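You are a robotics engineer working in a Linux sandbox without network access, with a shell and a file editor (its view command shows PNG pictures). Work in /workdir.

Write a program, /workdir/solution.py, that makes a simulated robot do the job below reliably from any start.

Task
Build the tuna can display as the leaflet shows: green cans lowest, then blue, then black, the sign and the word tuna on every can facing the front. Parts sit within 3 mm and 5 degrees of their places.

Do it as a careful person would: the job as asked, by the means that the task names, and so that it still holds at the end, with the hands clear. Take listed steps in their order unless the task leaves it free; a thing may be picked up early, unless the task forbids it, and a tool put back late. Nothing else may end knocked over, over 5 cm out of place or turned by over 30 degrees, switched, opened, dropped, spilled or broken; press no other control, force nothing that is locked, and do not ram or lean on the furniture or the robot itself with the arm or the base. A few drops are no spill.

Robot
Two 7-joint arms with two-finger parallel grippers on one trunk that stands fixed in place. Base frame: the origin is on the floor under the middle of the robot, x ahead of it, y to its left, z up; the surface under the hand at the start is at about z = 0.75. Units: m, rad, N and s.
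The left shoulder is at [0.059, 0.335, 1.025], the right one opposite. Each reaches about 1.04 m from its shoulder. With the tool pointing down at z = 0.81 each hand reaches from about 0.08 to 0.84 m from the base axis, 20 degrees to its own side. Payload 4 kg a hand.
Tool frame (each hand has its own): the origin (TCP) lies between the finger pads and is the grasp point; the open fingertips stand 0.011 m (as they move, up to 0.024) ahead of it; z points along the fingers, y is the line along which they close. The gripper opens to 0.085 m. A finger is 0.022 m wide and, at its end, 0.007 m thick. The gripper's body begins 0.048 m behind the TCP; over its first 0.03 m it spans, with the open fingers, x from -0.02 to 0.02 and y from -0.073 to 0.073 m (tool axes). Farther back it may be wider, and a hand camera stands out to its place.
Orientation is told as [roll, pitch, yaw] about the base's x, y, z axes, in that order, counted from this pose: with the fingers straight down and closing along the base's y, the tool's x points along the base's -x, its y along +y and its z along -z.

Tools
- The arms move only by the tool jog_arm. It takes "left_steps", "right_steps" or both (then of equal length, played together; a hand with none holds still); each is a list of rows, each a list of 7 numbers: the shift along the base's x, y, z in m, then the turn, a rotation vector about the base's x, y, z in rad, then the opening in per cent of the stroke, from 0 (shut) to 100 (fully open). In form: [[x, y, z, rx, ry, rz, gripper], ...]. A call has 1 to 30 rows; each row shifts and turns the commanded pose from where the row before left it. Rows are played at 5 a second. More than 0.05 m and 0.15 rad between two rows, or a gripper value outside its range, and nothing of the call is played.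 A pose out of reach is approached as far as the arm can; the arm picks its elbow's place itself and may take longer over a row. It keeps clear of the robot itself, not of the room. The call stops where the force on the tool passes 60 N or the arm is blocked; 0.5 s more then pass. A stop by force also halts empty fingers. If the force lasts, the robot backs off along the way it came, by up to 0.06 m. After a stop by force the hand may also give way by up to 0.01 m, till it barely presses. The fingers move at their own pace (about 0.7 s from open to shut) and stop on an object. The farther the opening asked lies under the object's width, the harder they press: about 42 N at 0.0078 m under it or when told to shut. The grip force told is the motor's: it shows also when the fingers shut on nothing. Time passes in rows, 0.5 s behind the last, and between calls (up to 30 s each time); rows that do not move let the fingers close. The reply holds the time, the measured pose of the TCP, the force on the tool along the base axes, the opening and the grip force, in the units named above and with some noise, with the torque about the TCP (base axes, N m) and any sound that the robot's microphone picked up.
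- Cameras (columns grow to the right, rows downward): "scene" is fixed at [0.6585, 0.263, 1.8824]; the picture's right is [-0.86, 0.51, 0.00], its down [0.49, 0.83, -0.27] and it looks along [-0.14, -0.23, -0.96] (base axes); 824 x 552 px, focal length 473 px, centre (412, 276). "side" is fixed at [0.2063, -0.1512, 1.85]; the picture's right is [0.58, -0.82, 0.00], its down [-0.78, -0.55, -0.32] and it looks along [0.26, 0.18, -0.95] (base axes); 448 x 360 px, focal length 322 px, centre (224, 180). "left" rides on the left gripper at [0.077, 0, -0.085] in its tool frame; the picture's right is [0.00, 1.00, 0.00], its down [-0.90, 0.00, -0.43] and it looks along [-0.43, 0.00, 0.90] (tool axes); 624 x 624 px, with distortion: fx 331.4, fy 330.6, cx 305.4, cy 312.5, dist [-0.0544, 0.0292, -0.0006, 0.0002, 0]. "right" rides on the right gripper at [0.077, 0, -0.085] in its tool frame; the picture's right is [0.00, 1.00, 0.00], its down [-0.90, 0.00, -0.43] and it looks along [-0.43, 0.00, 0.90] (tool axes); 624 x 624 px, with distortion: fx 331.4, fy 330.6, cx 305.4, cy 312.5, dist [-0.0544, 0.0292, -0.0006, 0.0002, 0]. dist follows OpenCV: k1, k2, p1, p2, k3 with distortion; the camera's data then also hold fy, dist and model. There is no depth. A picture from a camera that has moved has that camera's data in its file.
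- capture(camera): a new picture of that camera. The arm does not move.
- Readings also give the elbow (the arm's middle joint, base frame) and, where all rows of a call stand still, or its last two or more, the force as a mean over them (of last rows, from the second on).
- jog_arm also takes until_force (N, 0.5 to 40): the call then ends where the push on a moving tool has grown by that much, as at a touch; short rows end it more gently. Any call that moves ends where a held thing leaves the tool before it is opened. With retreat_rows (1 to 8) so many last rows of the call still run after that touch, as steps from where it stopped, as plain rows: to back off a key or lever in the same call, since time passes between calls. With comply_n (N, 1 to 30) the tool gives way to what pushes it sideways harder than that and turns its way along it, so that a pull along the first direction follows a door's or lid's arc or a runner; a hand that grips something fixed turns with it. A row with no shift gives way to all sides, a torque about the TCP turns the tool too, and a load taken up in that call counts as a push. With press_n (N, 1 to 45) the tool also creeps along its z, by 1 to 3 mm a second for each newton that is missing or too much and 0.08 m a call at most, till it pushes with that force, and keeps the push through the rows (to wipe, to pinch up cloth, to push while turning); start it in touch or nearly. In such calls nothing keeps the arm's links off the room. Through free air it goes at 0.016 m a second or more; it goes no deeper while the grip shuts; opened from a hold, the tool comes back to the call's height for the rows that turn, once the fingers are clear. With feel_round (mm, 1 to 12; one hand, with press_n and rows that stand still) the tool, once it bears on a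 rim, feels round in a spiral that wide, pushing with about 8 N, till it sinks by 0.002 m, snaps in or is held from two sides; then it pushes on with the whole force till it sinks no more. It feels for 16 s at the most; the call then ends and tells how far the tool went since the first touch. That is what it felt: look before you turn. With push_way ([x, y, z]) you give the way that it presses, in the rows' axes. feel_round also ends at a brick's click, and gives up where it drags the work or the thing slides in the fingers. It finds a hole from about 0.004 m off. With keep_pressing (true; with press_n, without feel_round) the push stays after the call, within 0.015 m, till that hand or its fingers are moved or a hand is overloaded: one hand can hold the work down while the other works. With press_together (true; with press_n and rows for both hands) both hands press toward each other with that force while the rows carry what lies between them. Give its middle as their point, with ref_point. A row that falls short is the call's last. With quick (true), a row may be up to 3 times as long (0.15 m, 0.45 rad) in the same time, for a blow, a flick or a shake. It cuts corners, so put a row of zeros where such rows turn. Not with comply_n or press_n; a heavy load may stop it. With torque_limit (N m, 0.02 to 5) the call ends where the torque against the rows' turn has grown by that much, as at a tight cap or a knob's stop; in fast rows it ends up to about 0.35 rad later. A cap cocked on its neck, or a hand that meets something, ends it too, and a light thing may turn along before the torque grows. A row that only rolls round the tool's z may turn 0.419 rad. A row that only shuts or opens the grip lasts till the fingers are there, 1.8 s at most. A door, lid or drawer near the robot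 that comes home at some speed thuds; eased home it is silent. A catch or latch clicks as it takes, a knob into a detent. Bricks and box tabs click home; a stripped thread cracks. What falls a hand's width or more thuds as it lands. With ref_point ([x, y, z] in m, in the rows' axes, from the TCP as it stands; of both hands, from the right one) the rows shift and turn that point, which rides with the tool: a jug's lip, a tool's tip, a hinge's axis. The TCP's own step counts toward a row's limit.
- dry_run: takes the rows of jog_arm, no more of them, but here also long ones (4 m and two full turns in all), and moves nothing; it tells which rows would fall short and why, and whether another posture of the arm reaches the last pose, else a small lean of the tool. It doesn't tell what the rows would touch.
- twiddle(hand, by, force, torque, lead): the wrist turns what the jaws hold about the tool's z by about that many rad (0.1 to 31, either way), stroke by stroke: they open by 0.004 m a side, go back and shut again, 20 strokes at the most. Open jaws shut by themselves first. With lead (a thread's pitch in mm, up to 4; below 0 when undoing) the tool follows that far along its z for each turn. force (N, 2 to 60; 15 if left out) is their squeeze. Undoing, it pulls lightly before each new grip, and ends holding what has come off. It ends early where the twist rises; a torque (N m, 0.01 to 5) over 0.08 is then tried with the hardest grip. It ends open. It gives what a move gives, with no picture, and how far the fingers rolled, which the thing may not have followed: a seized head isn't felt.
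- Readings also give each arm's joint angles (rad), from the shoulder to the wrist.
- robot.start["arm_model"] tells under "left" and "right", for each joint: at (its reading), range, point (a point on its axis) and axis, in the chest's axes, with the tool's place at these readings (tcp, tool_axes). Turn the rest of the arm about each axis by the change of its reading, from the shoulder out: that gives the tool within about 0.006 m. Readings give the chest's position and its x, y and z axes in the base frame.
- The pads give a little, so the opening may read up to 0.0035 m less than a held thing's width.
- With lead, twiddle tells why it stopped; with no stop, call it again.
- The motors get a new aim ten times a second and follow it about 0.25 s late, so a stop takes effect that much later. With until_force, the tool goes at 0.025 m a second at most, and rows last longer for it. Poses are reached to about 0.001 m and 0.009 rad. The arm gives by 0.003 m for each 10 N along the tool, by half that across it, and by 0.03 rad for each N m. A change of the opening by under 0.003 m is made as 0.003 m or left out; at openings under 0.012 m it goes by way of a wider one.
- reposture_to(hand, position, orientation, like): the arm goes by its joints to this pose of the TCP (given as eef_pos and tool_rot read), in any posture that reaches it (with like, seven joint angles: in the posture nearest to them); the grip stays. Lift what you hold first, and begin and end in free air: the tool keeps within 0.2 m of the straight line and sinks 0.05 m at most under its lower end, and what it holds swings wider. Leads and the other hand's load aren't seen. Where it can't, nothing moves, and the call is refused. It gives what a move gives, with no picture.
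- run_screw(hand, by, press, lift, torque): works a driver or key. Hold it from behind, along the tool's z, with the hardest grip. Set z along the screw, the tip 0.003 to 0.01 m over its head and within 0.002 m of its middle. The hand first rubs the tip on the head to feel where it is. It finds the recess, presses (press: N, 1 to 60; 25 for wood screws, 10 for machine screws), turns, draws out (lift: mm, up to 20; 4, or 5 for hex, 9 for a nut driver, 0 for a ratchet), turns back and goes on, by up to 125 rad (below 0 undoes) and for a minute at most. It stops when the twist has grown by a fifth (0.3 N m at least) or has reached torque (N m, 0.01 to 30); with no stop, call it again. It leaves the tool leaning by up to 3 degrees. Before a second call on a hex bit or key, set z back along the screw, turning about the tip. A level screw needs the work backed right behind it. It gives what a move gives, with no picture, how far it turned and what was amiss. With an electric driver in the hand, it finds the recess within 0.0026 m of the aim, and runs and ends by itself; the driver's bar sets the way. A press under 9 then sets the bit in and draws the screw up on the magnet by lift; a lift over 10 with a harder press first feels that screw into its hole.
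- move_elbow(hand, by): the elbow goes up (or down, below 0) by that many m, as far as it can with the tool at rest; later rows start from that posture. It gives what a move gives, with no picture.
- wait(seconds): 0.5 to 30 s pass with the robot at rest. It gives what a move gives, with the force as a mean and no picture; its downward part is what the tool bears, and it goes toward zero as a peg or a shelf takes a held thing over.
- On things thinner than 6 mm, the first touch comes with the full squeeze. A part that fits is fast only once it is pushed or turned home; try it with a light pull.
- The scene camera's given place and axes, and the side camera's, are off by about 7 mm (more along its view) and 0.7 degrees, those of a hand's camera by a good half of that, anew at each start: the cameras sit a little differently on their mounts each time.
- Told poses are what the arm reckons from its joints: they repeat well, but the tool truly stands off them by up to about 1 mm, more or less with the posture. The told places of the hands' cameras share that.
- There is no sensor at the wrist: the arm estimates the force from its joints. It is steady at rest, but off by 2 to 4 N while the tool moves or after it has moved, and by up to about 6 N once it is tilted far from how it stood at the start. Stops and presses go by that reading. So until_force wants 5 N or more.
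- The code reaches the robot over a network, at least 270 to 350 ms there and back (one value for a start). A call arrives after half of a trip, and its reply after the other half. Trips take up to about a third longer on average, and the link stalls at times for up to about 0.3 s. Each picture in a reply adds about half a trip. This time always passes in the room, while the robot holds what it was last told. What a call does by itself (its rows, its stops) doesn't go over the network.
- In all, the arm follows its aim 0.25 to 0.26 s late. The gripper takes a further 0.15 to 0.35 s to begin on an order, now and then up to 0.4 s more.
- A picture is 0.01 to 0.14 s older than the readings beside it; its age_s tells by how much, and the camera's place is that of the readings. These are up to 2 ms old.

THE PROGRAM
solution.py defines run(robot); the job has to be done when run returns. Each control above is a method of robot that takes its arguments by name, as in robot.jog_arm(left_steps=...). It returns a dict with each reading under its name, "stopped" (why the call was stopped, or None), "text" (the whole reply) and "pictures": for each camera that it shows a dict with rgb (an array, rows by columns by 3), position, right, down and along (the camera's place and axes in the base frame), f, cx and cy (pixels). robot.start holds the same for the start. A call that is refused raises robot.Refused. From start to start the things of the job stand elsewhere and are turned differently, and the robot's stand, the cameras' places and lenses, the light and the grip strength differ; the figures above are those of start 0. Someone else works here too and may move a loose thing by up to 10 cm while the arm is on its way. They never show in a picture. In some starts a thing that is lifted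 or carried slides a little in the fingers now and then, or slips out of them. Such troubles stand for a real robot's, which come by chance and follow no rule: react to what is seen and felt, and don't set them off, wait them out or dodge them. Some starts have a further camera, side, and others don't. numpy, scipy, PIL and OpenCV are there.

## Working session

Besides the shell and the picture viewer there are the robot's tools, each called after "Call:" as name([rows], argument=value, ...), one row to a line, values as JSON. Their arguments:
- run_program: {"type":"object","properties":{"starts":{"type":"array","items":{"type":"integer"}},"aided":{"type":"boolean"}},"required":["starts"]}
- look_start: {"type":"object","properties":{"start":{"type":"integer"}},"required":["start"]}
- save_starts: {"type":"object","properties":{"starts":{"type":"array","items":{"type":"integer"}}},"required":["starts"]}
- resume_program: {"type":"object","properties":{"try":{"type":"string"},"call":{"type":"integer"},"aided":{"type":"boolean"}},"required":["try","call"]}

Start 0 reads:
t: 0.0
left_eef_pos: [0.4885, 0.2377, 1.0546]
left_tool_rot: [0.0, 0.0, 0.0]
left_contact_force: [0.0, 0.0, 0.0]
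left_moment: [0.0, 0.0, 0.0]
left_opening: 0.0852
left_gripper_force: 0.1
left_joint angles: [-0.157, 0.365, -0.536, 1.436, 0.187, 1.391, 2.758]
left_elbow: [0.2039, 0.3589, 1.419]
right_eef_pos: [0.489, -0.2377, 1.0347]
right_tool_rot: [0.0, -0.002, 0.0]
right_contact_force: [0.0, 0.0, 0.0]
right_moment: [0.0, 0.0, 0.0]
right_opening: 0.0852
right_gripper_force: 0.1
right_joint angles: [-0.466, 0.545, -1.114, 1.477, 0.49, 1.421, 2.48]
right_elbow: [0.2469, -0.434, 1.3881]
chest position: [-0.0001, -0.0002, 1.0248]
chest axes: [[1.0, 0.0004, 0.0], [-0.0004, 1.0, 0.0], [0.0, 0.0, 1.0]]
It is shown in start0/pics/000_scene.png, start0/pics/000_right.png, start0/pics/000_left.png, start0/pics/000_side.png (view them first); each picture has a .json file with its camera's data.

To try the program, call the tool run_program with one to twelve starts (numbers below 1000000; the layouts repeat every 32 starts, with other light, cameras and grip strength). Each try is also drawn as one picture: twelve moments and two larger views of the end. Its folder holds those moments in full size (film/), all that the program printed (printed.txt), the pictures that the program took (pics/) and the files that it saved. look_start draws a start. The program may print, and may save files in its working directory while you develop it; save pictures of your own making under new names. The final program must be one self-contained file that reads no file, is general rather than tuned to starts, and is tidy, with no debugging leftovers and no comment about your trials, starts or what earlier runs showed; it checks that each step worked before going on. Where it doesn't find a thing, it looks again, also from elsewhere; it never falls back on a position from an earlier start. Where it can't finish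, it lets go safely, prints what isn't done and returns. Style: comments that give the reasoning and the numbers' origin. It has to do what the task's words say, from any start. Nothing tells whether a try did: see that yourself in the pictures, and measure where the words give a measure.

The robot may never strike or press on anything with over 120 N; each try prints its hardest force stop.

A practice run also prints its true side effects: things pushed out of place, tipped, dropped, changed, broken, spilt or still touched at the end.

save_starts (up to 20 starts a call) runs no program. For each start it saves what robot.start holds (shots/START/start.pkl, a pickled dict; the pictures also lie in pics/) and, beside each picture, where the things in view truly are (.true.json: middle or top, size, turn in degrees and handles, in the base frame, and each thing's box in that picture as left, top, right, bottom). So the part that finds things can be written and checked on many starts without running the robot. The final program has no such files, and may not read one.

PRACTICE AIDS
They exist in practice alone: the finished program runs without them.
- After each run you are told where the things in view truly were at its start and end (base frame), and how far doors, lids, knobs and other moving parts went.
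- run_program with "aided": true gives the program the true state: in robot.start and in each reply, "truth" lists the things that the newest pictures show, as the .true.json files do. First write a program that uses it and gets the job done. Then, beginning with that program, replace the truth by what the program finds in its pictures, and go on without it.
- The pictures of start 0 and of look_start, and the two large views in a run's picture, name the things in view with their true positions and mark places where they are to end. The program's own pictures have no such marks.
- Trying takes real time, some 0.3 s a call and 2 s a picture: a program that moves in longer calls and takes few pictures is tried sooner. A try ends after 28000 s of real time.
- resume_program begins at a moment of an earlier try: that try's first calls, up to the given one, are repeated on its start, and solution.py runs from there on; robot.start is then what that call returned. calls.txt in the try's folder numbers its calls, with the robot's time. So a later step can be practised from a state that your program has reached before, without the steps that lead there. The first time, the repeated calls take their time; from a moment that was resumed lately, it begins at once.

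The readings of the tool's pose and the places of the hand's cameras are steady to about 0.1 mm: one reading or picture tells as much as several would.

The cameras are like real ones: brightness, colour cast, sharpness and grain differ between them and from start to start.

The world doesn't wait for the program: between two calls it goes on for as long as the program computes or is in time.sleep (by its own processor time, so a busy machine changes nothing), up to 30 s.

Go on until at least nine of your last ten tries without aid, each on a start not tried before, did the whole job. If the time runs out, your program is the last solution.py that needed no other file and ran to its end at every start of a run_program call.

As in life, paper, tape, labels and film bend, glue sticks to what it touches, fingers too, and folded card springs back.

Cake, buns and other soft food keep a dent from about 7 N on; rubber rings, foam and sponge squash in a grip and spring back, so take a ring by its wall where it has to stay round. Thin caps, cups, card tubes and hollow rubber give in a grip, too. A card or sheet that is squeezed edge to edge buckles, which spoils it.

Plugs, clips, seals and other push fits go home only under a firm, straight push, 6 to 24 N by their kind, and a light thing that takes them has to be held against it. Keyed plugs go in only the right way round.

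```bash
cd /workdir; ls -laR . | head -50; for f in start0/pics/*.json; do echo $f; cat $f; echo; done; nproc; free -g; python3 -c "import cv2, scipy, numpy, sys; print(cv2.__version__, scipy.__version__, numpy.__version__, sys.version)"
```

```text
.:
total 16
drwxr-xr-x  4 agent agent 4096 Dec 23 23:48 .
drwxr-xr-x 22 root  root  4096 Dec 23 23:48 ..
drwxr-xr-x  2 agent agent 4096 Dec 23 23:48 pics
drwxr-xr-x  3 agent agent 4096 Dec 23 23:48 start0

./pics:
total 8
drwxr-xr-x 2 agent agent 4096 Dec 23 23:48 .
drwxr-xr-x 4 agent agent 4096 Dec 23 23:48 ..

./start0:
total 12
drwxr-xr-x 3 agent agent 4096 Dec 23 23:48 .
drwxr-xr-x 4 agent agent 4096 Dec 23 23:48 ..
drwxr-xr-x 2 agent agent 4096 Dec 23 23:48 pics

./start0/pics:
total 2060
drwxr-xr-x 2 agent agent   4096 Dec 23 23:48 .
drwxr-xr-x 3 agent agent   4096 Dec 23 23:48 ..
-rw-r--r-- 1 agent agent    273 Jan  1  1970 000_left.json
-rw-r--r-- 1 agent agent 517761 Jan  1  1970 000_left.png
-rw-r--r-- 1 agent agent    277 Jan  1  1970 000_right.json
-rw-r--r-- 1 agent agent 574714 Jan  1  1970 000_right.png
-rw-r--r-- 1 agent agent    195 Jan  1  1970 000_scene.json
-rw-r--r-- 1 agent agent 706206 Jan  1  1970 000_scene.png
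-rw-r--r-- 1 agent agent    196 Jan  1  1970 000_side.json
-rw-r--r-- 1 agent agent 278173 Jan  1  1970 000_side.png
start0/pics/000_left.json
{"position": [0.4115, 0.237, 1.139], "right": [0.001, 1.0, -0.0006], "down": [0.9031, -0.0006, 0.4294], "along": [0.4294, -0.0009, -0.9031], "f": 331.4, "cx": 305.4, "cy": 312.5, "fy": 330.6, "dist": [-0.0544, 0.0292, -0.0006, 0.0002, 0], "model": "radial", "age_s": 0.031}
start0/pics/000_right.json
{"position": [0.4118, -0.2377, 1.1189], "right": [0.0006, 1.0, -0.0003], "down": [0.9022, -0.0004, 0.4314], "along": [0.4314, -0.0005, -0.9022], "f": 331.4, "cx": 305.4, "cy": 312.5, "fy": 330.6, "dist": [-0.0544, 0.0292, -0.0006, 0.0002, 0], "model": "radial", "age_s": 0.046}
start0/pics/000_scene.json
{"position": [0.6585, 0.263, 1.8824], "right": [-0.8596, 0.5109, 0.0], "down": [0.4921, 0.828, -0.2688], "along": [-0.1373, -0.231, -0.9632], "f": 472.6, "cx": 412.0, "cy": 276.0, "age_s": 0.063}
start0/pics/000_side.json
{"position": [0.2063, -0.1512, 1.85], "right": [0.5754, -0.8179, 0.0], "down": [-0.7759, -0.5458, -0.3164], "along": [0.2587, 0.182, -0.9486], "f": 322.2, "cx": 224.0, "cy": 180.0, "age_s": 0.091}
2
               total        used        free      shared  buff/cache   available
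Mem:               3           0           3           0           0           3
Swap:              0           0           0
4.12.0 1.16.1 2.3.5 3.13.15 (main, Aug  5 2026, 12:25:43) [GCC 15.3.0]
```

View /workdir/start0/pics/000_scene.png

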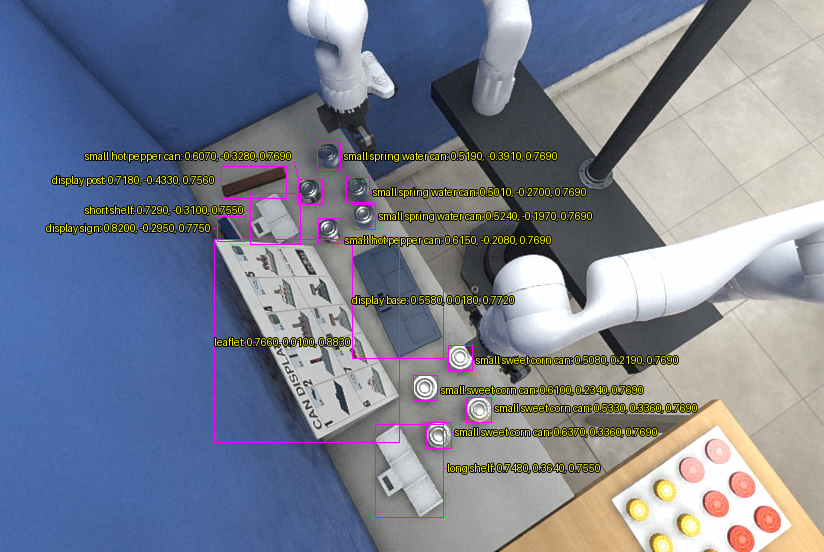

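View /workdir/start0/pics/000_right.png

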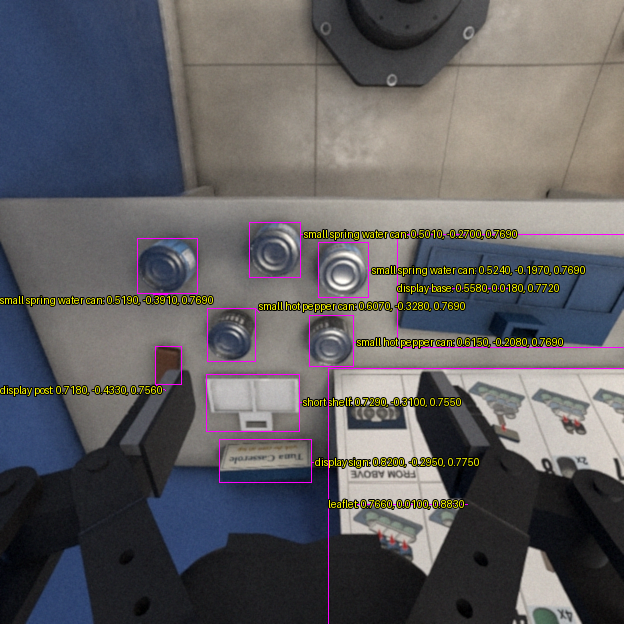

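View /workdir/start0/pics/000_left.png

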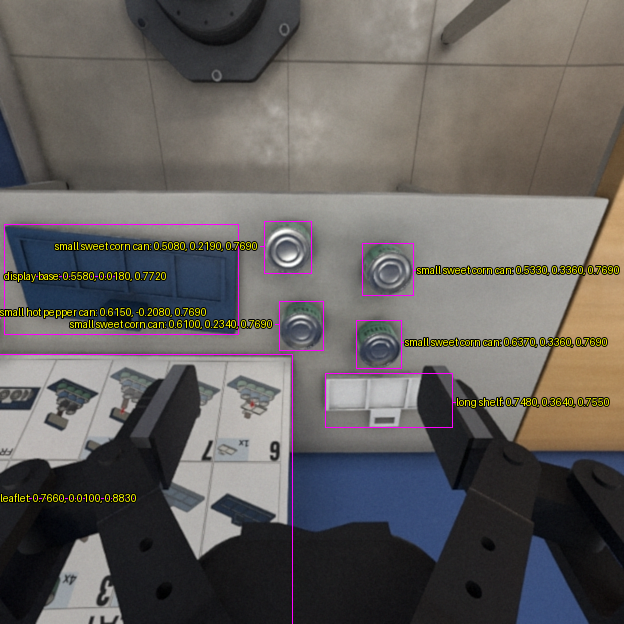

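View /workdir/start0/pics/000_side.png

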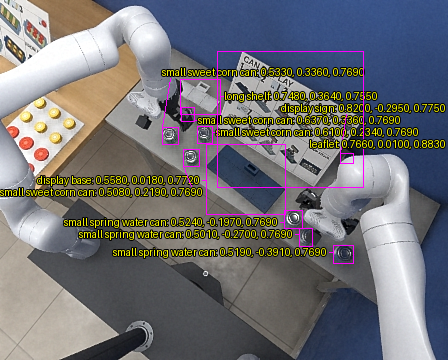

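Call:
save_starts(starts=[0,1,2,3,4,5,6,7,8,9,10,11,12,13,14,15])

```text
shots/0: start.pkl, pics/000_scene.true.json, pics/000_right.true.json, pics/000_left.true.json, pics/000_side.true.json
shots/1: start.pkl, pics/000_scene.true.json, pics/000_right.true.json, pics/000_left.true.json, pics/000_side.true.json
shots/2: start.pkl, pics/000_scene.true.json, pics/000_right.true.json, pics/000_left.true.json, pics/000_side.true.json
shots/3: start.pkl, pics/000_scene.true.json, pics/000_right.true.json, pics/000_left.true.json, pics/000_side.true.json
shots/4: start.pkl, pics/000_scene.true.json, pics/000_right.true.json, pics/000_left.true.json, pics/000_side.true.json
shots/5: start.pkl, pics/000_scene.true.json, pics/000_right.true.json, pics/000_left.true.json, pics/000_side.true.json
shots/6: start.pkl, pics/000_scene.true.json, pics/000_right.true.json, pics/000_left.true.json, pics/000_side.true.json
shots/7: start.pkl, pics/000_scene.true.json, pics/000_right.true.json, pics/000_left.true.json, pics/000_side.true.json
shots/8: start.pkl, pics/000_scene.true.json, pics/000_right.true.json, pics/000_left.true.json, pics/000_side.true.json
shots/9: start.pkl, pics/000_scene.true.json, pics/000_right.true.json, pics/000_left.true.json, pics/000_side.true.json
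shots/10: start.pkl, pics/000_scene.true.json, pics/000_right.true.json, pics/000_left.true.json, pics/000_side.true.json
shots/11: start.pkl, pics/000_scene.true.json, pics/000_right.true.json, pics/000_left.true.json, pics/000_side.true.json
shots/12: start.pkl, pics/000_scene.true.json, pics/000_right.true.json, pics/000_left.true.json, pics/000_side.true.json
shots/13: start.pkl, pics/000_scene.true.json, pics/000_right.true.json, pics/000_left.true.json, pics/000_side.true.json
shots/14: start.pkl, pics/000_scene.true.json, pics/000_right.true.json, pics/000_left.true.json, pics/000_side.true.json
shots/15: start.pkl, pics/000_scene.true.json, pics/000_right.true.json, pics/000_left.true.json, pics/000_side.true.json
```

```bash
cd /workdir; ls -R shots/0; cat shots/0/pics/000_scene.true.json; python3 -c "
import pickle
d=pickle.load(open('shots/0/start.pkl','rb'))
for k,v in d.items():
    if k=='pictures':
        for c,p in v.items(): print(c,{a:(b.shape if a=='rgb' else b) for a,b in p.items()})
    else: print(k,repr(v))
"
```

```text
shots/0:
pics
start.pkl

shots/0/pics:
000_left.json
000_left.png
000_left.true.json
000_right.json
000_right.png
000_right.true.json
000_scene.json
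000_scene.png
000_scene.true.json
000_side.json
000_side.png
000_side.true.json
{"time_s": 0.0, "things": [{"name": "display base", "centre": [0.558, 0.018, 0.772], "size": [0.27, 0.116, 0.044], "yaw": -96.0, "tilt": 0, "foot_top_z": [0.75, 0.794], "box": [352, 239, 443, 358]}, {"name": "display post", "centre": [0.718, -0.433, 0.756], "size": [0.03, 0.012, 0.164], "yaw": -101.0, "tilt": 90, "foot_top_z": [0.75, 0.762], "box": [221, 166, 286, 198]}, {"name": "small sweet corn can", "centre": [0.508, 0.219, 0.769], "size": [0.053, 0.053, 0.038], "yaw": -64.0, "tilt": 0, "foot_top_z": [0.75, 0.788], "box": [448, 345, 472, 370]}, {"name": "small sweet corn can", "centre": [0.533, 0.336, 0.769], "size": [0.053, 0.053, 0.038], "yaw": -112.0, "tilt": 0, "foot_top_z": [0.75, 0.788], "box": [466, 397, 491, 422]}, {"name": "small sweet corn can", "centre": [0.61, 0.234, 0.769], "size": [0.053, 0.053, 0.038], "yaw": -121.0, "tilt": 0, "foot_top_z": [0.75, 0.788], "box": [413, 375, 437, 400]}, {"name": "small sweet corn can", "centre": [0.637, 0.336, 0.769], "size": [0.053, 0.053, 0.038], "yaw": -93.0, "tilt": 0, "foot_top_z": [0.75, 0.788], "box": [426, 422, 451, 448]}, {"name": "long shelf", "centre": [0.748, 0.364, 0.755], "size": [0.185, 0.094, 0.011], "yaw": -89.0, "tilt": 0, "foot_top_z": [0.75, 0.761], "box": [375, 424, 443, 517]}, {"name": "small spring water can", "centre": [0.524, -0.197, 0.769], "size": [0.053, 0.053, 0.038], "yaw": 173.0, "tilt": 0, "foot_top_z": [0.75, 0.788], "box": [353, 204, 375, 229]}, {"name": "small spring water can", "centre": [0.501, -0.27, 0.769], "size": [0.053, 0.053, 0.038], "yaw": 3.0, "tilt": 0, "foot_top_z": [0.75, 0.788], "box": [346, 177, 369, 202]}, {"name": "small spring water can", "centre": [0.519, -0.391, 0.769], "size": [0.053, 0.053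, 0.038], "yaw": -41.0, "tilt": 0, "foot_top_z": [0.75, 0.788], "box": [317, 143, 340, 169]}, {"name": "short shelf", "centre": [0.729, -0.31, 0.755], "size": [0.125, 0.094, 0.011], "yaw": -90.0, "tilt": 0, "foot_top_z": [0.75, 0.761], "box": [250, 193, 300, 244]}, {"name": "small hot pepper can", "centre": [0.615, -0.208, 0.769], "size": [0.053, 0.053, 0.038], "yaw": -54.0, "tilt": 0, "foot_top_z": [0.75, 0.788], "box": [318, 218, 341, 243]}, {"name": "small hot pepper can", "centre": [0.607, -0.328, 0.769], "size": [0.053, 0.053, 0.038], "yaw": -100.0, "tilt": 0, "foot_top_z": [0.75, 0.788], "box": [298, 179, 322, 204]}, {"name": "display sign", "centre": [0.82, -0.295, 0.775], "size": [0.13, 0.024, 0.05], "yaw": -85.0, "tilt": 0, "foot_top_z": [0.75, 0.8], "box": [217, 216, 245, 241]}, {"name": "leaflet", "centre": [0.766, 0.01, 0.883], "size": [0.42, 0.193, 0.265], "yaw": -90.0, "tilt": 0, "foot_top_z": [0.75, 1.015], "box": [214, 239, 399, 442]}]}stopped None
text 't: 0.0\nleft_eef_pos: [0.4885, 0.2377, 1.0546]\nleft_tool_rot: [0.0, 0.0, 0.0]\nleft_contact_force: [0.0, 0.0, 0.0]\nleft_moment: [0.0, 0.0, 0.0]\nleft_opening: 0.0852\nleft_gripper_force: 0.1\nleft_joint angles: [-0.157, 0.365, -0.536, 1.436, 0.187, 1.391, 2.758]\nleft_elbow: [0.2039, 0.3589, 1.419]\nright_eef_pos: [0.489, -0.2377, 1.0347]\nright_tool_rot: [0.0, -0.002, 0.0]\nright_contact_force: [0.0, 0.0, 0.0]\nright_moment: [0.0, 0.0, 0.0]\nright_opening: 0.0852\nright_gripper_force: 0.1\nright_joint angles: [-0.466, 0.545, -1.114, 1.477, 0.49, 1.421, 2.48]\nright_elbow: [0.2469, -0.434, 1.3881]\nchest position: [-0.0001, -0.0002, 1.0248]\nchest axes: [[1.0, 0.0004, 0.0], [-0.0004, 1.0, 0.0], [0.0, 0.0, 1.0]]'
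t 0.0
left_eef_pos [0.4885, 0.2377, 1.0546]
left_tool_rot [0.0, 0.0, 0.0]
left_contact_force [0.0, 0.0, 0.0]
left_moment [0.0, 0.0, 0.0]
left_opening 0.0852
left_gripper_force 0.1
left_joint angles [-0.157, 0.365, -0.536, 1.436, 0.187, 1.391, 2.758]
left_elbow [0.2039, 0.3589, 1.419]
right_eef_pos [0.489, -0.2377, 1.0347]
right_tool_rot [0.0, -0.002, 0.0]
right_contact_force [0.0, 0.0, 0.0]
right_moment [0.0, 0.0, 0.0]
right_opening 0.0852
right_gripper_force 0.1
right_joint angles [-0.466, 0.545, -1.114, 1.477, 0.49, 1.421, 2.48]
right_elbow [0.2469, -0.434, 1.3881]
chest position [-0.0001, -0.0002, 1.0248]
chest axes [[1.0, 0.0004, 0.0], [-0.0004, 1.0, 0.0], [0.0, 0.0, 1.0]]
scene {'position': array([0.6585, 0.263 , 1.8824]), 'right': array([-0.8596,  0.5109,  0.    ]), 'down': array([ 0.4921,  0.828 , -0.2688]), 'along': array([-0.1373, -0.231 , -0.9632]), 'f': 472.6, 'cx': 412.0, 'cy': 276.0, 'age_s': 0.063, 'rgb': (552, 824, 3)}
right {'position': array([ 0.4118, -0.2377,  1.1189]), 'right': array([ 6.e-04,  1.e+00, -3.e-04]), 'down': array([ 9.022e-01, -4.000e-04,  4.314e-01]), 'along': array([ 4.314e-01, -5.000e-04, -9.022e-01]), 'f': 331.4, 'cx': 305.4, 'cy': 312.5, 'fy': 330.6, 'dist': array([-0.0544,  0.0292, -0.0006,  0.0002,  0.    ]), 'model': 'radial', 'age_s': 0.046, 'rgb': (624, 624, 3)}
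left {'position': array([0.4115, 0.237 , 1.139 ]), 'right': array([ 1.e-03,  1.e+00, -6.e-04]), 'down': array([ 9.031e-01, -6.000e-04,  4.294e-01]), 'along': array([ 4.294e-01, -9.000e-04, -9.031e-01]), 'f': 331.4, 'cx': 305.4, 'cy': 312.5, 'fy': 330.6, 'dist': array([-0.0544,  0.0292, -0.0006,  0.0002,  0.    ]), 'model': 'radial', 'age_s': 0.031, 'rgb': (624, 624, 3)}
side {'position': array([ 0.2063, -0.1512,  1.85  ]), 'right': array([ 0.5754, -0.8179,  0.    ]), 'down': array([-0.7759, -0.5458, -0.3164]), 'along': array([ 0.2587,  0.182 , -0.9486]), 'f': 322.2, 'cx': 224.0, 'cy': 180.0, 'age_s': 0.091, 'rgb': (360, 448, 3)}
arm_model {'left': {'at': [-0.15778, 0.36425, -0.53651, 1.43693, 0.18623, 1.3912, 2.75849], 'range': [[-3.05433, 3.05433], [-2.19911, 2.19911], [-3.05433, 3.05433], [0.03491, 2.53073], [-3.05433, 3.05433], [-2.04204, 2.04204], [-3.05433, 3.05433]], 'point': [[0.06, 0.33, -0.1284], [0.0592, 0.3353, 0.0], [0.1322, 0.3534, 0.1966], [0.2041, 0.3593, 0.3943], [0.3921, 0.2767, 0.3582], [0.4887, 0.2376, 0.3393], [0.4886, 0.2374, 0.1718]], 'axis': [[0.0, 0.0, -1.0], [-0.157, 0.9876, 0.0], [0.3519, 0.056, 0.9344], [0.3366, 0.9239, -0.1821], [0.9126, -0.3678, -0.1788], [0.3738, 0.9275, 0.0], [-0.0002, 0.0001, -1.0]], 'slides': [False, False, False, False, False, False, False], 'tcp': [0.4886, 0.2375, 0.0298], 'tool_axes': [[-1.0, -0.0001, 0.0002], [-0.0001, 1.0, 0.0001], [-0.0002, 0.0001, -1.0]]}, 'right': {'at': [-0.466, 0.54454, -1.11387, 1.4769, 0.49044, 1.42105, 2.48029], 'range': [[-3.05433, 3.05433], [-2.19911, 2.19911], [-3.05433, 3.05433], [0.03491, 2.53073], [-3.05433, 3.05433], [-2.04204, 2.04204], [-3.05433, 3.05433]], 'point': [[0.06, -0.33, -0.1284], [0.0576, -0.3348, 0.0], [0.1521, -0.3895, 0.1799], [0.2463, -0.4337, 0.3629], [0.4059, -0.3024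, 0.3351], [0.4885, -0.2379, 0.3195], [0.4887, -0.2377, 0.152]], 'axis': [[0.0, 0.0, 1.0], [0.4494, 0.8933, 0.0], [-0.4628, 0.2328, -0.8553], [-0.4875, 0.739, 0.4649], [-0.7805, -0.6075, 0.1474], [-0.6144, 0.789, -0.0011], [-0.0021, -0.0003, 1.0]], 'slides': [False, False, False, False, False, False, False], 'tcp': [0.489, -0.2377, 0.01], 'tool_axes': [[-1.0, -0.0003, -0.0021], [-0.0003, 1.0, 0.0003], [0.0021, 0.0003, -1.0]]}}
```

```bash
cd /workdir; mkdir -p dev; cat > dev/tr.py <<'E'
import json,glob,sys,pickle
def truth(s):
    out={}
    for f in sorted(glob.glob(f'/workdir/shots/{s}/pics/*.true.json')):
        for t in json.load(open(f))['things']:
            out[(t['name'],tuple(t['centre']))]=t
    return list(out.values())
if __name__=='__main__':
  for s in map(int,sys.argv[1:]):
    d=pickle.load(open(f'/workdir/shots/{s}/start.pkl','rb'))
    print('---',s,d['left_eef_pos'],d['right_eef_pos'],d['chest position'],{c:(p['rgb'].shape,p['f']) for c,p in d['pictures'].items()})
    for t in sorted(truth(s),key=lambda t:t['name']):
        print('  ',t['name'],t['centre'],t['size'],t['yaw'],t['tilt'],t['foot_top_z'],{k:v for k,v in t.items() if k not in('name','centre','size','yaw','tilt','foot_top_z','box')})
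E
python3 dev/tr.py 0 1 2 3 4 5 6 7
python3 - <<'E'
from PIL import Image
W=Image.new('RGB',(1600,1200))
for s in range(16):
    im=Image.open(f'/workdir/shots/{s}/pics/000_scene.png'); im.thumbnail((400,300))
    W.paste(im,((s%4)*400,(s//4)*300))
W.save('/workdir/dev/m.png')
E
```

```text
--- 0 [0.4885, 0.2377, 1.0546] [0.489, -0.2377, 1.0347] [-0.0001, -0.0002, 1.0248] {'scene': ((552, 824, 3), 472.6), 'right': ((624, 624, 3), 331.4), 'left': ((624, 624, 3), 331.4), 'side': ((360, 448, 3), 322.2)}
   display base [0.558, 0.018, 0.772] [0.27, 0.116, 0.044] -96.0 0 [0.75, 0.794] {}
   display post [0.718, -0.433, 0.756] [0.03, 0.012, 0.164] -101.0 90 [0.75, 0.762] {}
   display sign [0.82, -0.295, 0.775] [0.13, 0.024, 0.05] -85.0 0 [0.75, 0.8] {}
   leaflet [0.766, 0.01, 0.883] [0.42, 0.193, 0.265] -90.0 0 [0.75, 1.015] {}
   long shelf [0.748, 0.364, 0.755] [0.185, 0.094, 0.011] -89.0 0 [0.75, 0.761] {}
   short shelf [0.729, -0.31, 0.755] [0.125, 0.094, 0.011] -90.0 0 [0.75, 0.761] {}
   small hot pepper can [0.615, -0.208, 0.769] [0.053, 0.053, 0.038] -54.0 0 [0.75, 0.788] {}
   small hot pepper can [0.607, -0.328, 0.769] [0.053, 0.053, 0.038] -100.0 0 [0.75, 0.788] {}
   small spring water can [0.524, -0.197, 0.769] [0.053, 0.053, 0.038] 173.0 0 [0.75, 0.788] {}
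   small spring water can [0.501, -0.27, 0.769] [0.053, 0.053, 0.038] 3.0 0 [0.75, 0.788] {}
   small spring water can [0.519, -0.391, 0.769] [0.053, 0.053, 0.038] -41.0 0 [0.75, 0.788] {}
   small sweet corn can [0.508, 0.219, 0.769] [0.053, 0.053, 0.038] -64.0 0 [0.75, 0.788] {}
   small sweet corn can [0.533, 0.336, 0.769] [0.053, 0.053, 0.038] -112.0 0 [0.75, 0.788] {}
   small sweet corn can [0.61, 0.234, 0.769] [0.053, 0.053, 0.038] -121.0 0 [0.75, 0.788] {}
   small sweet corn can [0.637, 0.336, 0.769] [0.053, 0.053, 0.038] -93.0 0 [0.75, 0.788] {}
--- 1 [0.4618, 0.2859, 1.0741] [0.5317, -0.1119, 1.0273] [0.0002, 0.0001, 1.0246] {'scene': ((552, 824, 3), 558.7), 'right': ((624, 624, 3), 331.4), 'left': ((624, 624, 3), 331.4), 'side': ((360, 448, 3), 494.5)}
   display base [0.602, 0.056, 0.772] [0.27, 0.116, 0.044] -90.0 0 [0.75, 0.794] {}
   display post [0.746, -0.4, 0.756] [0.03, 0.012, 0.164] -86.0 90 [0.75, 0.762] {}
   display sign [0.875, -0.292, 0.775] [0.13, 0.024, 0.05] -82.0 0 [0.75, 0.8] {}
   leaflet [0.816, 0.06, 0.883] [0.42, 0.193, 0.265] -90.0 0 [0.75, 1.015] {}
   long shelf [0.796, 0.515, 0.755] [0.185, 0.094, 0.011] 5.0 0 [0.75, 0.761] {}
   short shelf [0.776, -0.259, 0.755] [0.125, 0.094, 0.011] -90.0 0 [0.75, 0.761] {}
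   small hot pepper can [0.666, -0.15, 0.769] [0.053, 0.053, 0.038] -57.0 0 [0.75, 0.788] {}
   small hot pepper can [0.656, -0.258, 0.769] [0.053, 0.053, 0.038] 22.0 0 [0.75, 0.788] {}
   small spring water can [0.581, -0.143, 0.769] [0.053, 0.053, 0.038] 166.0 0 [0.75, 0.788] {}
   small spring water can [0.563, -0.246, 0.769] [0.053, 0.053, 0.038] -82.0 0 [0.75, 0.788] {}
   small spring water can [0.584, -0.362, 0.769] [0.053, 0.053, 0.038] 54.0 0 [0.75, 0.788] {}
   small sweet corn can [0.581, 0.265, 0.769] [0.053, 0.053, 0.038] -66.0 0 [0.75, 0.788] {}
   small sweet corn can [0.582, 0.399, 0.769] [0.053, 0.053, 0.038] -155.0 0 [0.75, 0.788] {}
   small sweet corn can [0.666, 0.27, 0.769] [0.053, 0.053, 0.038] -128.0 0 [0.75, 0.788] {}
   small sweet corn can [0.806, 0.363, 0.769] [0.053, 0.053, 0.038] -50.0 0 [0.75, 0.788] {}
--- 2 [0.4835, 0.2474, 1.0211] [0.4333, -0.1528, 1.0774] [0.0002, -0.0001, 1.0247] {'scene': ((552, 824, 3), 504.9), 'right': ((624, 624, 3), 331.4), 'left': ((624, 624, 3), 331.4), 'side': ((360, 448, 3), 494.5)}
   display base [0.548, 0.068, 0.772] [0.27, 0.116, 0.044] -83.0 0 [0.75, 0.794] {}
   display post [0.712, -0.38, 0.756] [0.03, 0.012, 0.164] -88.0 90 [0.75, 0.762] {}
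   display sign [0.823, -0.266, 0.775] [0.13, 0.024, 0.05] -85.0 0 [0.75, 0.8] {}
   leaflet [0.766, 0.06, 0.883] [0.42, 0.193, 0.265] -90.0 0 [0.75, 1.015] {}
   long shelf [0.729, 0.448, 0.755] [0.185, 0.094, 0.011] -98.0 0 [0.75, 0.761] {}
   short shelf [0.722, -0.239, 0.755] [0.125, 0.094, 0.011] -96.0 0 [0.75, 0.761] {}
   small hot pepper can [0.616, -0.154, 0.769] [0.053, 0.053, 0.038] -54.0 0 [0.75, 0.788] {}
   small hot pepper can [0.596, -0.254, 0.769] [0.053, 0.053, 0.038] -99.0 0 [0.75, 0.788] {}
   small spring water can [0.526, -0.149, 0.769] [0.053, 0.053, 0.038] 135.0 0 [0.75, 0.788] {}
   small spring water can [0.504, -0.234, 0.769] [0.053, 0.053, 0.038] -82.0 0 [0.75, 0.788] {}
   small spring water can [0.538, -0.344, 0.769] [0.053, 0.053, 0.038] -23.0 0 [0.75, 0.788] {}
   small sweet corn can [0.506, 0.266, 0.769] [0.053, 0.053, 0.038] -65.0 0 [0.75, 0.788] {}
   small sweet corn can [0.51, 0.388, 0.769] [0.053, 0.053, 0.038] -115.0 0 [0.75, 0.788] {}
   small sweet corn can [0.609, 0.265, 0.769] [0.053, 0.053, 0.038] -126.0 0 [0.75, 0.788] {}
   small sweet corn can [0.601, 0.413, 0.769] [0.053, 0.053, 0.038] -65.0 0 [0.75, 0.788] {}
--- 3 [0.4465, 0.1106, 1.0339] [0.4408, -0.3184, 1.0626] [0.0002, 0.0001, 1.0248] {'scene': ((552, 824, 3), 597.4), 'right': ((624, 624, 3), 331.4), 'left': ((624, 624, 3), 331.4), 'side': ((360, 448, 3), 478.3)}
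   display base [0.587, -0.099, 0.772] [0.27, 0.116, 0.044] -90.0 0 [0.75, 0.794] {}
   display post [0.791, -0.52, 0.756] [0.03, 0.012, 0.164] -96.0 90 [0.75, 0.762] {}
   display sign [0.866, -0.391, 0.775] [0.13, 0.024, 0.05] -98.0 0 [0.75, 0.8] {}
   long shelf [0.82, 0.259, 0.755] [0.185, 0.094, 0.011] -75.0 0 [0.75, 0.761] {}
   short shelf [0.777, -0.4, 0.755] [0.125, 0.094, 0.011] -90.0 0 [0.75, 0.761] {}
   small hot pepper can [0.664, -0.293, 0.769] [0.053, 0.053, 0.038] -43.0 0 [0.75, 0.788] {}
   small hot pepper can [0.681, -0.409, 0.769] [0.053, 0.053, 0.038] -106.0 0 [0.75, 0.788] {}
   small spring water can [0.565, -0.293, 0.769] [0.053, 0.053, 0.038] -109.0 0 [0.75, 0.788] {}
   small spring water can [0.588, -0.385, 0.769] [0.053, 0.053, 0.038] -83.0 0 [0.75, 0.788] {}
   small spring water can [0.591, -0.511, 0.769] [0.053, 0.053, 0.038] -33.0 0 [0.75, 0.788] {}
   small sweet corn can [0.557, 0.118, 0.769] [0.053, 0.053, 0.038] -69.0 0 [0.75, 0.788] {}
   small sweet corn can [0.582, 0.247, 0.769] [0.053, 0.053, 0.038] -84.0 0 [0.75, 0.788] {}
   small sweet corn can [0.648, 0.116, 0.769] [0.053, 0.053, 0.038] -135.0 0 [0.75, 0.788] {}
   small sweet corn can [0.682, 0.237, 0.769] [0.053, 0.053, 0.038] 39.0 0 [0.75, 0.788] {}
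--- 4 [0.4271, 0.1701, 1.0954] [0.4875, -0.2403, 1.0237] [0.0001, -0.0001, 1.0247] {'scene': ((552, 824, 3), 481.6), 'right': ((624, 624, 3), 331.4), 'left': ((624, 624, 3), 331.4), 'side': ((360, 448, 3), 386.4)}
   display base [0.6, -0.051, 0.772] [0.27, 0.116, 0.044] -88.0 0 [0.75, 0.794] {}
   display post [0.663, -0.506, 0.756] [0.03, 0.012, 0.164] -98.0 90 [0.75, 0.762] {}
   display sign [0.885, -0.352, 0.775] [0.13, 0.024, 0.05] 92.0 0 [0.75, 0.8] {}
   leaflet [0.816, -0.04, 0.883] [0.42, 0.193, 0.265] -90.0 0 [0.75, 1.015] {}
   long shelf [0.796, 0.326, 0.755] [0.185, 0.094, 0.011] 74.0 0 [0.75, 0.761] {}
   short shelf [0.797, -0.366, 0.755] [0.125, 0.094, 0.011] -97.0 0 [0.75, 0.761] {}
   small hot pepper can [0.666, -0.25, 0.769] [0.053, 0.053, 0.038] -57.0 0 [0.75, 0.788] {}
   small hot pepper can [0.671, -0.34, 0.769] [0.053, 0.053, 0.038] -98.0 0 [0.75, 0.788] {}
   small spring water can [0.57, -0.25, 0.769] [0.053, 0.053, 0.038] -125.0 0 [0.75, 0.788] {}
   small spring water can [0.586, -0.335, 0.769] [0.053, 0.053, 0.038] -76.0 0 [0.75, 0.788] {}
   small spring water can [0.611, -0.42, 0.769] [0.053, 0.053, 0.038] -24.0 0 [0.75, 0.788] {}
   small sweet corn can [0.578, 0.167, 0.769] [0.053, 0.053, 0.038] -62.0 0 [0.75, 0.788] {}
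   small sweet corn can [0.567, 0.284, 0.769] [0.053, 0.053, 0.038] -117.0 0 [0.75, 0.788] {}
   small sweet corn can [0.666, 0.17, 0.769] [0.053, 0.053, 0.038] -128.0 0 [0.75, 0.788] {}
   small sweet corn can [0.663, 0.27, 0.769] [0.053, 0.053, 0.038] -65.0 0 [0.75, 0.788] {}
--- 5 [0.5123, 0.1803, 1.0419] [0.4242, -0.1774, 1.0679] [0.0001, 0.0, 1.025] {'scene': ((552, 824, 3), 469.3), 'right': ((624, 624, 3), 331.4), 'left': ((624, 624, 3), 331.4), 'side': ((360, 448, 3), 456.5)}
   display base [0.55, 0.017, 0.772] [0.27, 0.116, 0.044] -81.0 0 [0.75, 0.794] {}
   display post [0.677, -0.432, 0.756] [0.03, 0.012, 0.164] -79.0 90 [0.75, 0.762] {}
   display sign [0.835, -0.347, 0.775] [0.13, 0.024, 0.05] -89.0 0 [0.75, 0.8] {}
   leaflet [0.769, 0.024, 0.883] [0.42, 0.193, 0.265] -90.0 0 [0.75, 1.015] {}
   long shelf [0.769, 0.365, 0.755] [0.185, 0.094, 0.011] -88.0 0 [0.75, 0.761] {}
   short shelf [0.736, -0.283, 0.755] [0.125, 0.094, 0.011] -91.0 0 [0.75, 0.761] {}
   small hot pepper can [0.619, -0.184, 0.769] [0.053, 0.053, 0.038] -54.0 0 [0.75, 0.788] {}
   small hot pepper can [0.609, -0.277, 0.769] [0.053, 0.053, 0.038] -93.0 0 [0.75, 0.788] {}
   small spring water can [0.534, -0.171, 0.769] [0.053, 0.053, 0.038] -95.0 0 [0.75, 0.788] {}
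   small spring water can [0.516, -0.261, 0.769] [0.053, 0.053, 0.038] -71.0 0 [0.75, 0.788] {}
   small spring water can [0.538, -0.417, 0.769] [0.053, 0.053, 0.038] -31.0 0 [0.75, 0.788] {}
   small sweet corn can [0.531, 0.215, 0.769] [0.053, 0.053, 0.038] -66.0 0 [0.75, 0.788] {}
   small sweet corn can [0.539, 0.312, 0.769] [0.053, 0.053, 0.038] -110.0 0 [0.75, 0.788] {}
   small sweet corn can [0.616, 0.22, 0.769] [0.053, 0.053, 0.038] -128.0 0 [0.75, 0.788] {}
   small sweet corn can [0.667, 0.351, 0.769] [0.053, 0.053, 0.038] -84.0 0 [0.75, 0.788] {}
--- 6 [0.5129, 0.1788, 1.0473] [0.5049, -0.2003, 1.0044] [-0.0001, 0.0001, 1.0249] {'scene': ((552, 824, 3), 496.3), 'right': ((624, 624, 3), 331.4), 'left': ((624, 624, 3), 331.4), 'side': ((360, 448, 3), 421.5)}
   display base [0.544, -0.048, 0.772] [0.27, 0.116, 0.044] -83.0 0 [0.75, 0.794] {}
   display post [0.696, -0.495, 0.756] [0.03, 0.012, 0.164] -96.0 90 [0.75, 0.762] {}
   display sign [0.815, -0.393, 0.775] [0.13, 0.024, 0.05] -92.0 0 [0.75, 0.8] {}
   leaflet [0.77, -0.053, 0.883] [0.42, 0.193, 0.265] -90.0 0 [0.75, 1.015] {}
   long shelf [0.744, 0.403, 0.755] [0.185, 0.094, 0.011] -83.0 0 [0.75, 0.761] {}
   short shelf [0.72, -0.343, 0.755] [0.125, 0.094, 0.011] 90.0 0 [0.75, 0.761] {}
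   small hot pepper can [0.616, -0.25, 0.769] [0.053, 0.053, 0.038] -57.0 0 [0.75, 0.788] {}
   small hot pepper can [0.615, -0.341, 0.769] [0.053, 0.053, 0.038] -123.0 0 [0.75, 0.788] {}
   small spring water can [0.531, -0.245, 0.769] [0.053, 0.053, 0.038] -117.0 0 [0.75, 0.788] {}
   small spring water can [0.522, -0.326, 0.769] [0.053, 0.053, 0.038] -86.0 0 [0.75, 0.788] {}
   small spring water can [0.554, -0.47, 0.769] [0.053, 0.053, 0.038] -59.0 0 [0.75, 0.788] {}
   small sweet corn can [0.511, 0.149, 0.769] [0.053, 0.053, 0.038] -73.0 0 [0.75, 0.788] {}
   small sweet corn can [0.526, 0.277, 0.769] [0.053, 0.053, 0.038] -88.0 0 [0.75, 0.788] {}
   small sweet corn can [0.603, 0.158, 0.769] [0.053, 0.053, 0.038] -131.0 0 [0.75, 0.788] {}
   small sweet corn can [0.706, 0.233, 0.769] [0.053, 0.053, 0.038] -91.0 0 [0.75, 0.788] {}
--- 7 [0.44, 0.1344, 1.0571] [0.4186, -0.1911, 1.0979] [-0.0, -0.0001, 1.0247] {'scene': ((552, 824, 3), 494.0), 'right': ((624, 624, 3), 331.4), 'left': ((624, 624, 3), 331.4), 'side': ((360, 448, 3), 385.6)}
   display base [0.615, -0.026, 0.772] [0.27, 0.116, 0.044] -85.0 0 [0.75, 0.794] {}
   display post [0.715, -0.5, 0.756] [0.03, 0.012, 0.164] -97.0 90 [0.75, 0.762] {}
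   display sign [0.872, -0.354, 0.775] [0.13, 0.024, 0.05] -89.0 0 [0.75, 0.8] {}
   long shelf [0.818, 0.296, 0.755] [0.185, 0.094, 0.011] -72.0 0 [0.75, 0.761] {}
   short shelf [0.782, -0.333, 0.755] [0.125, 0.094, 0.011] -91.0 0 [0.75, 0.761] {}
   small hot pepper can [0.664, -0.229, 0.769] [0.053, 0.053, 0.038] -58.0 0 [0.75, 0.788] {}
   small hot pepper can [0.68, -0.364, 0.769] [0.053, 0.053, 0.038] -105.0 0 [0.75, 0.788] {}
   small spring water can [0.559, -0.222, 0.769] [0.053, 0.053, 0.038] -124.0 0 [0.75, 0.788] {}
   small spring water can [0.571, -0.308, 0.769] [0.053, 0.053, 0.038] -69.0 0 [0.75, 0.788] {}
   small spring water can [0.567, -0.456, 0.769] [0.053, 0.053, 0.038] -49.0 0 [0.75, 0.788] {}
   small sweet corn can [0.58, 0.164, 0.769] [0.053, 0.053, 0.038] -69.0 0 [0.75, 0.788] {}
   small sweet corn can [0.599, 0.265, 0.769] [0.053, 0.053, 0.038] -95.0 0 [0.75, 0.788] {}
   small sweet corn can [0.666, 0.17, 0.769] [0.053, 0.053, 0.038] -128.0 0 [0.75, 0.788] {}
   small sweet corn can [0.693, 0.31, 0.769] [0.053, 0.053, 0.038] 72.0 0 [0.75, 0.788] {}
```

View /workdir/dev/m.png

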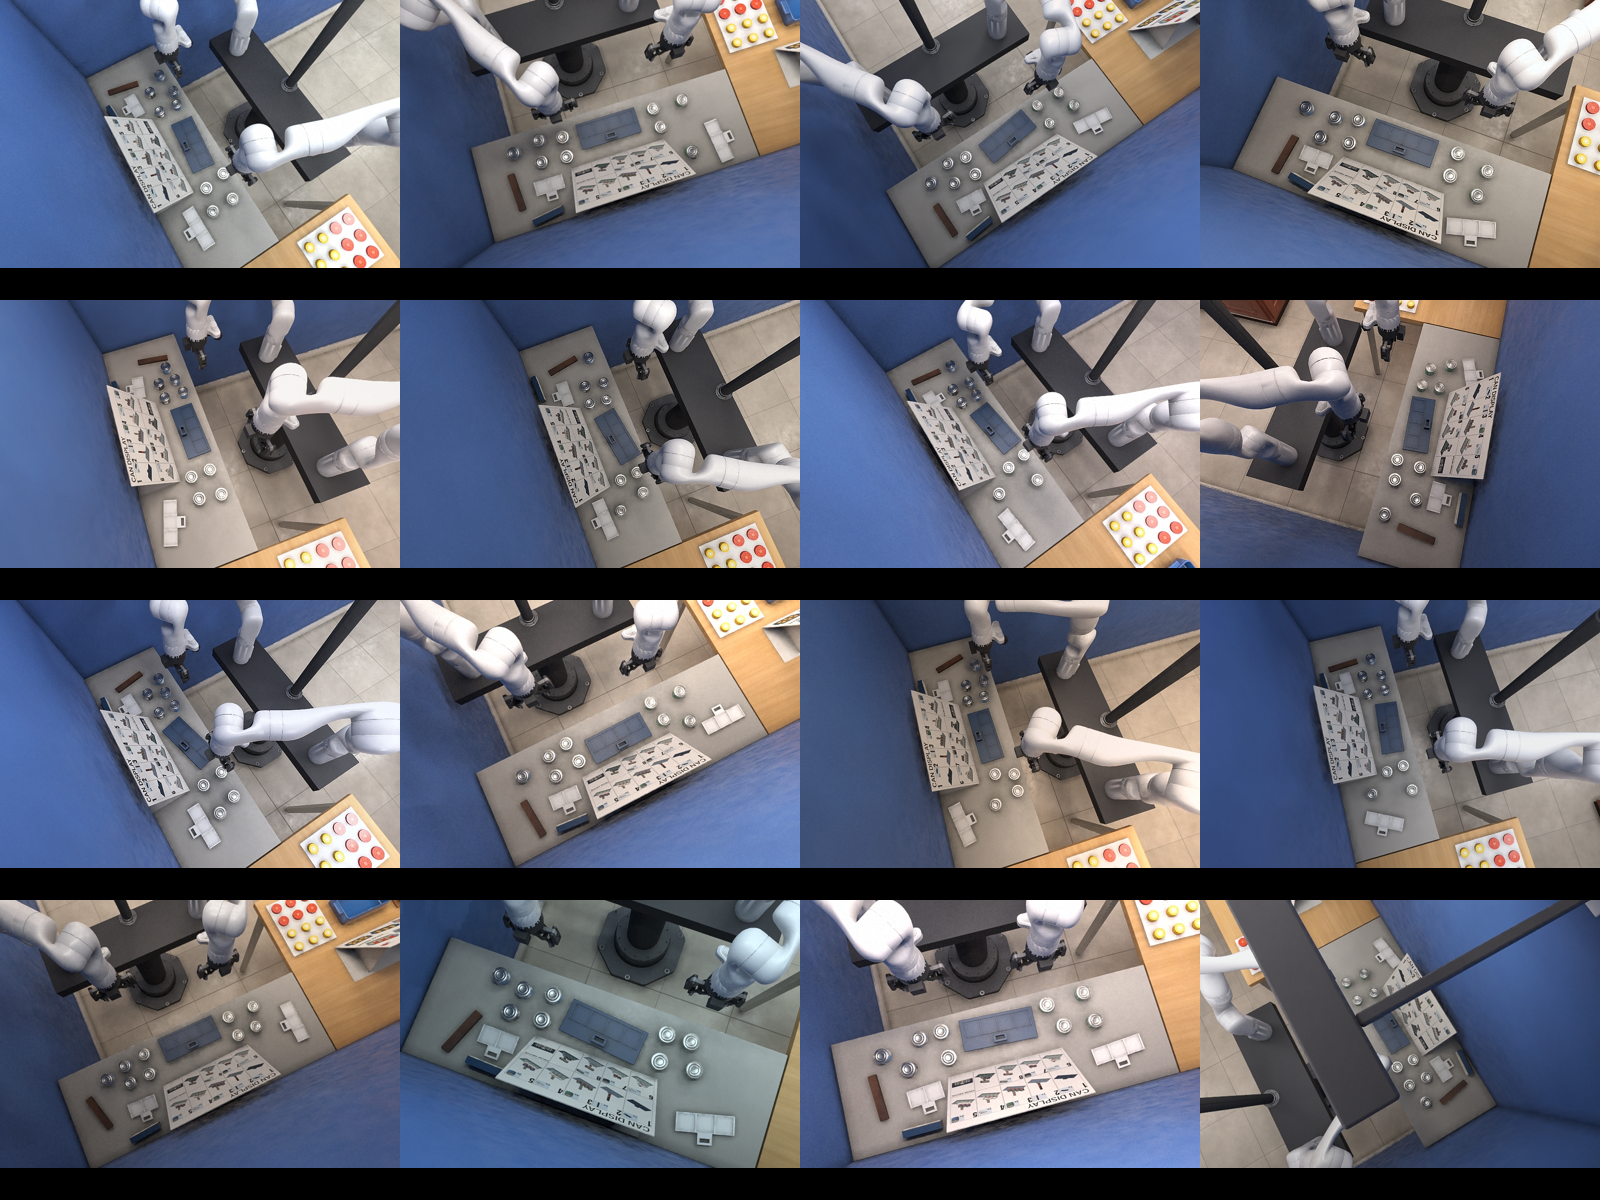

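```bash
cd /workdir; cat > dev/explib.py <<'E'
import numpy as np, pickle
from scipy.spatial.transform import Rotation as Rot
R0=np.diag([-1.,1,-1])
def ori(roll=0,pitch=0,yaw=0):
    return Rot.from_euler('xyz',np.radians([roll,pitch,yaw])).as_matrix()@R0
class Arm:
    def __init__(s,robot,name):
        s.r=robot;s.n=name;s.last=robot.start;s.grip=min(100,robot.start[name+'_opening']/0.085*100)
        s.p,s.R=s.meas()
    def meas(s):
        return np.array(s.last[s.n+'_eef_pos']),Rot.from_euler('xyz',s.last[s.n+'_tool_rot']).as_matrix()@R0
    def go(s,p=None,R=None,grip=None,step=0.04,rstep=0.13,pad=0,**kw):
        p=s.p if p is None else np.array(p,float); R=s.R if R is None else R
        if grip is not None: s.grip=grip
        d=p-s.p; rv=Rot.from_matrix(R@s.R.T).as_rotvec()
        n=max(1,int(np.ceil(max(np.linalg.norm(d)/step,np.linalg.norm(rv)/rstep))))
        rows=[[*(d/n),*(rv/n),s.grip]]*n+[[0,0,0,0,0,0,s.grip]]*pad
        rows=[[float(v) for v in r] for r in rows]
        for i in range(0,len(rows),30):
            s.last=s.r.jog_arm(**{s.n+'_steps':rows[i:i+30]},**kw)
        s.p,s.R=p,R
        mp,mR=s.meas()
        print(s.n,'t',s.last['t'],'to',p.round(4),'err',((mp-p)*1000).round(1),np.degrees(Rot.from_matrix(mR@R.T).as_rotvec()).round(2),s.last['stopped'],list(s.last['pictures']),s.last[s.n+'_joint angles'],'F',s.last[s.n+'_contact_force'],'op',s.last[s.n+'_opening'])
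        if s.last['stopped']: s.p,s.R=mp,mR
        return s.last
    def snap(s,name):
        r=s.r.capture(camera=s.n)
        pickle.dump(r,open(name+'.pkl','wb'))
        return r
E
cat dev/explib.py > solution.py; cat >> solution.py <<'E'
def run(robot):
    L=Arm(robot,'left');R=Arm(robot,'right')
    print(robot.start.get('truth'))
    L.go([0.45,0.35,1.05])
    print(L.last['text'])
    R.go([0.55,0.01,1.03],ori(0,-45,0)); r=R.snap('a0'); print(r['text']); print(r.keys())
    i=1
    for z,x in((0.99,0.64),(0.90,0.61)):
        for y in(0.13,0.01,-0.11):
            R.go([x,y,z],ori(0,-42,0)); R.snap(f'a{i}'); i+=1
    R.go([0.55,0.0,0.95],ori(0,0,0))
    R.go([0.55,0.018,0.86],ori(0,0,0)); R.snap('base1')
    R.go([0.59,0.018,0.83],ori(0,0,0)); R.snap('base2')
    R.go([0.55,0.018,0.92],ori(0,20,0)); R.snap('base3')
    R.go([0.55,-0.3,0.92],ori(0,0,0)); R.snap('cans1')
    R.go([0.50,-0.27,0.84],ori(0,-30,0)); R.snap('cans2')
    R.go([0.60,-0.33,0.84],ori(0,-20,0)); R.snap('cans3')
    R.go([0.72,-0.32,0.85],ori(0,0,0)); R.snap('shelf1')
    R.go([0.75,-0.32,0.85],ori(0,-25,0)); R.snap('sign1')
    R.go([0.72,-0.43,0.87],ori(0,0,0)); R.snap('post1')
    L.go([0.73,0.364,0.86],ori(0,0,0)); L.snap('lshelf')
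    L.go([0.50,0.3,0.85],ori(0,-30,0)); L.snap('lcans')
E
```

```text
(no output)
```

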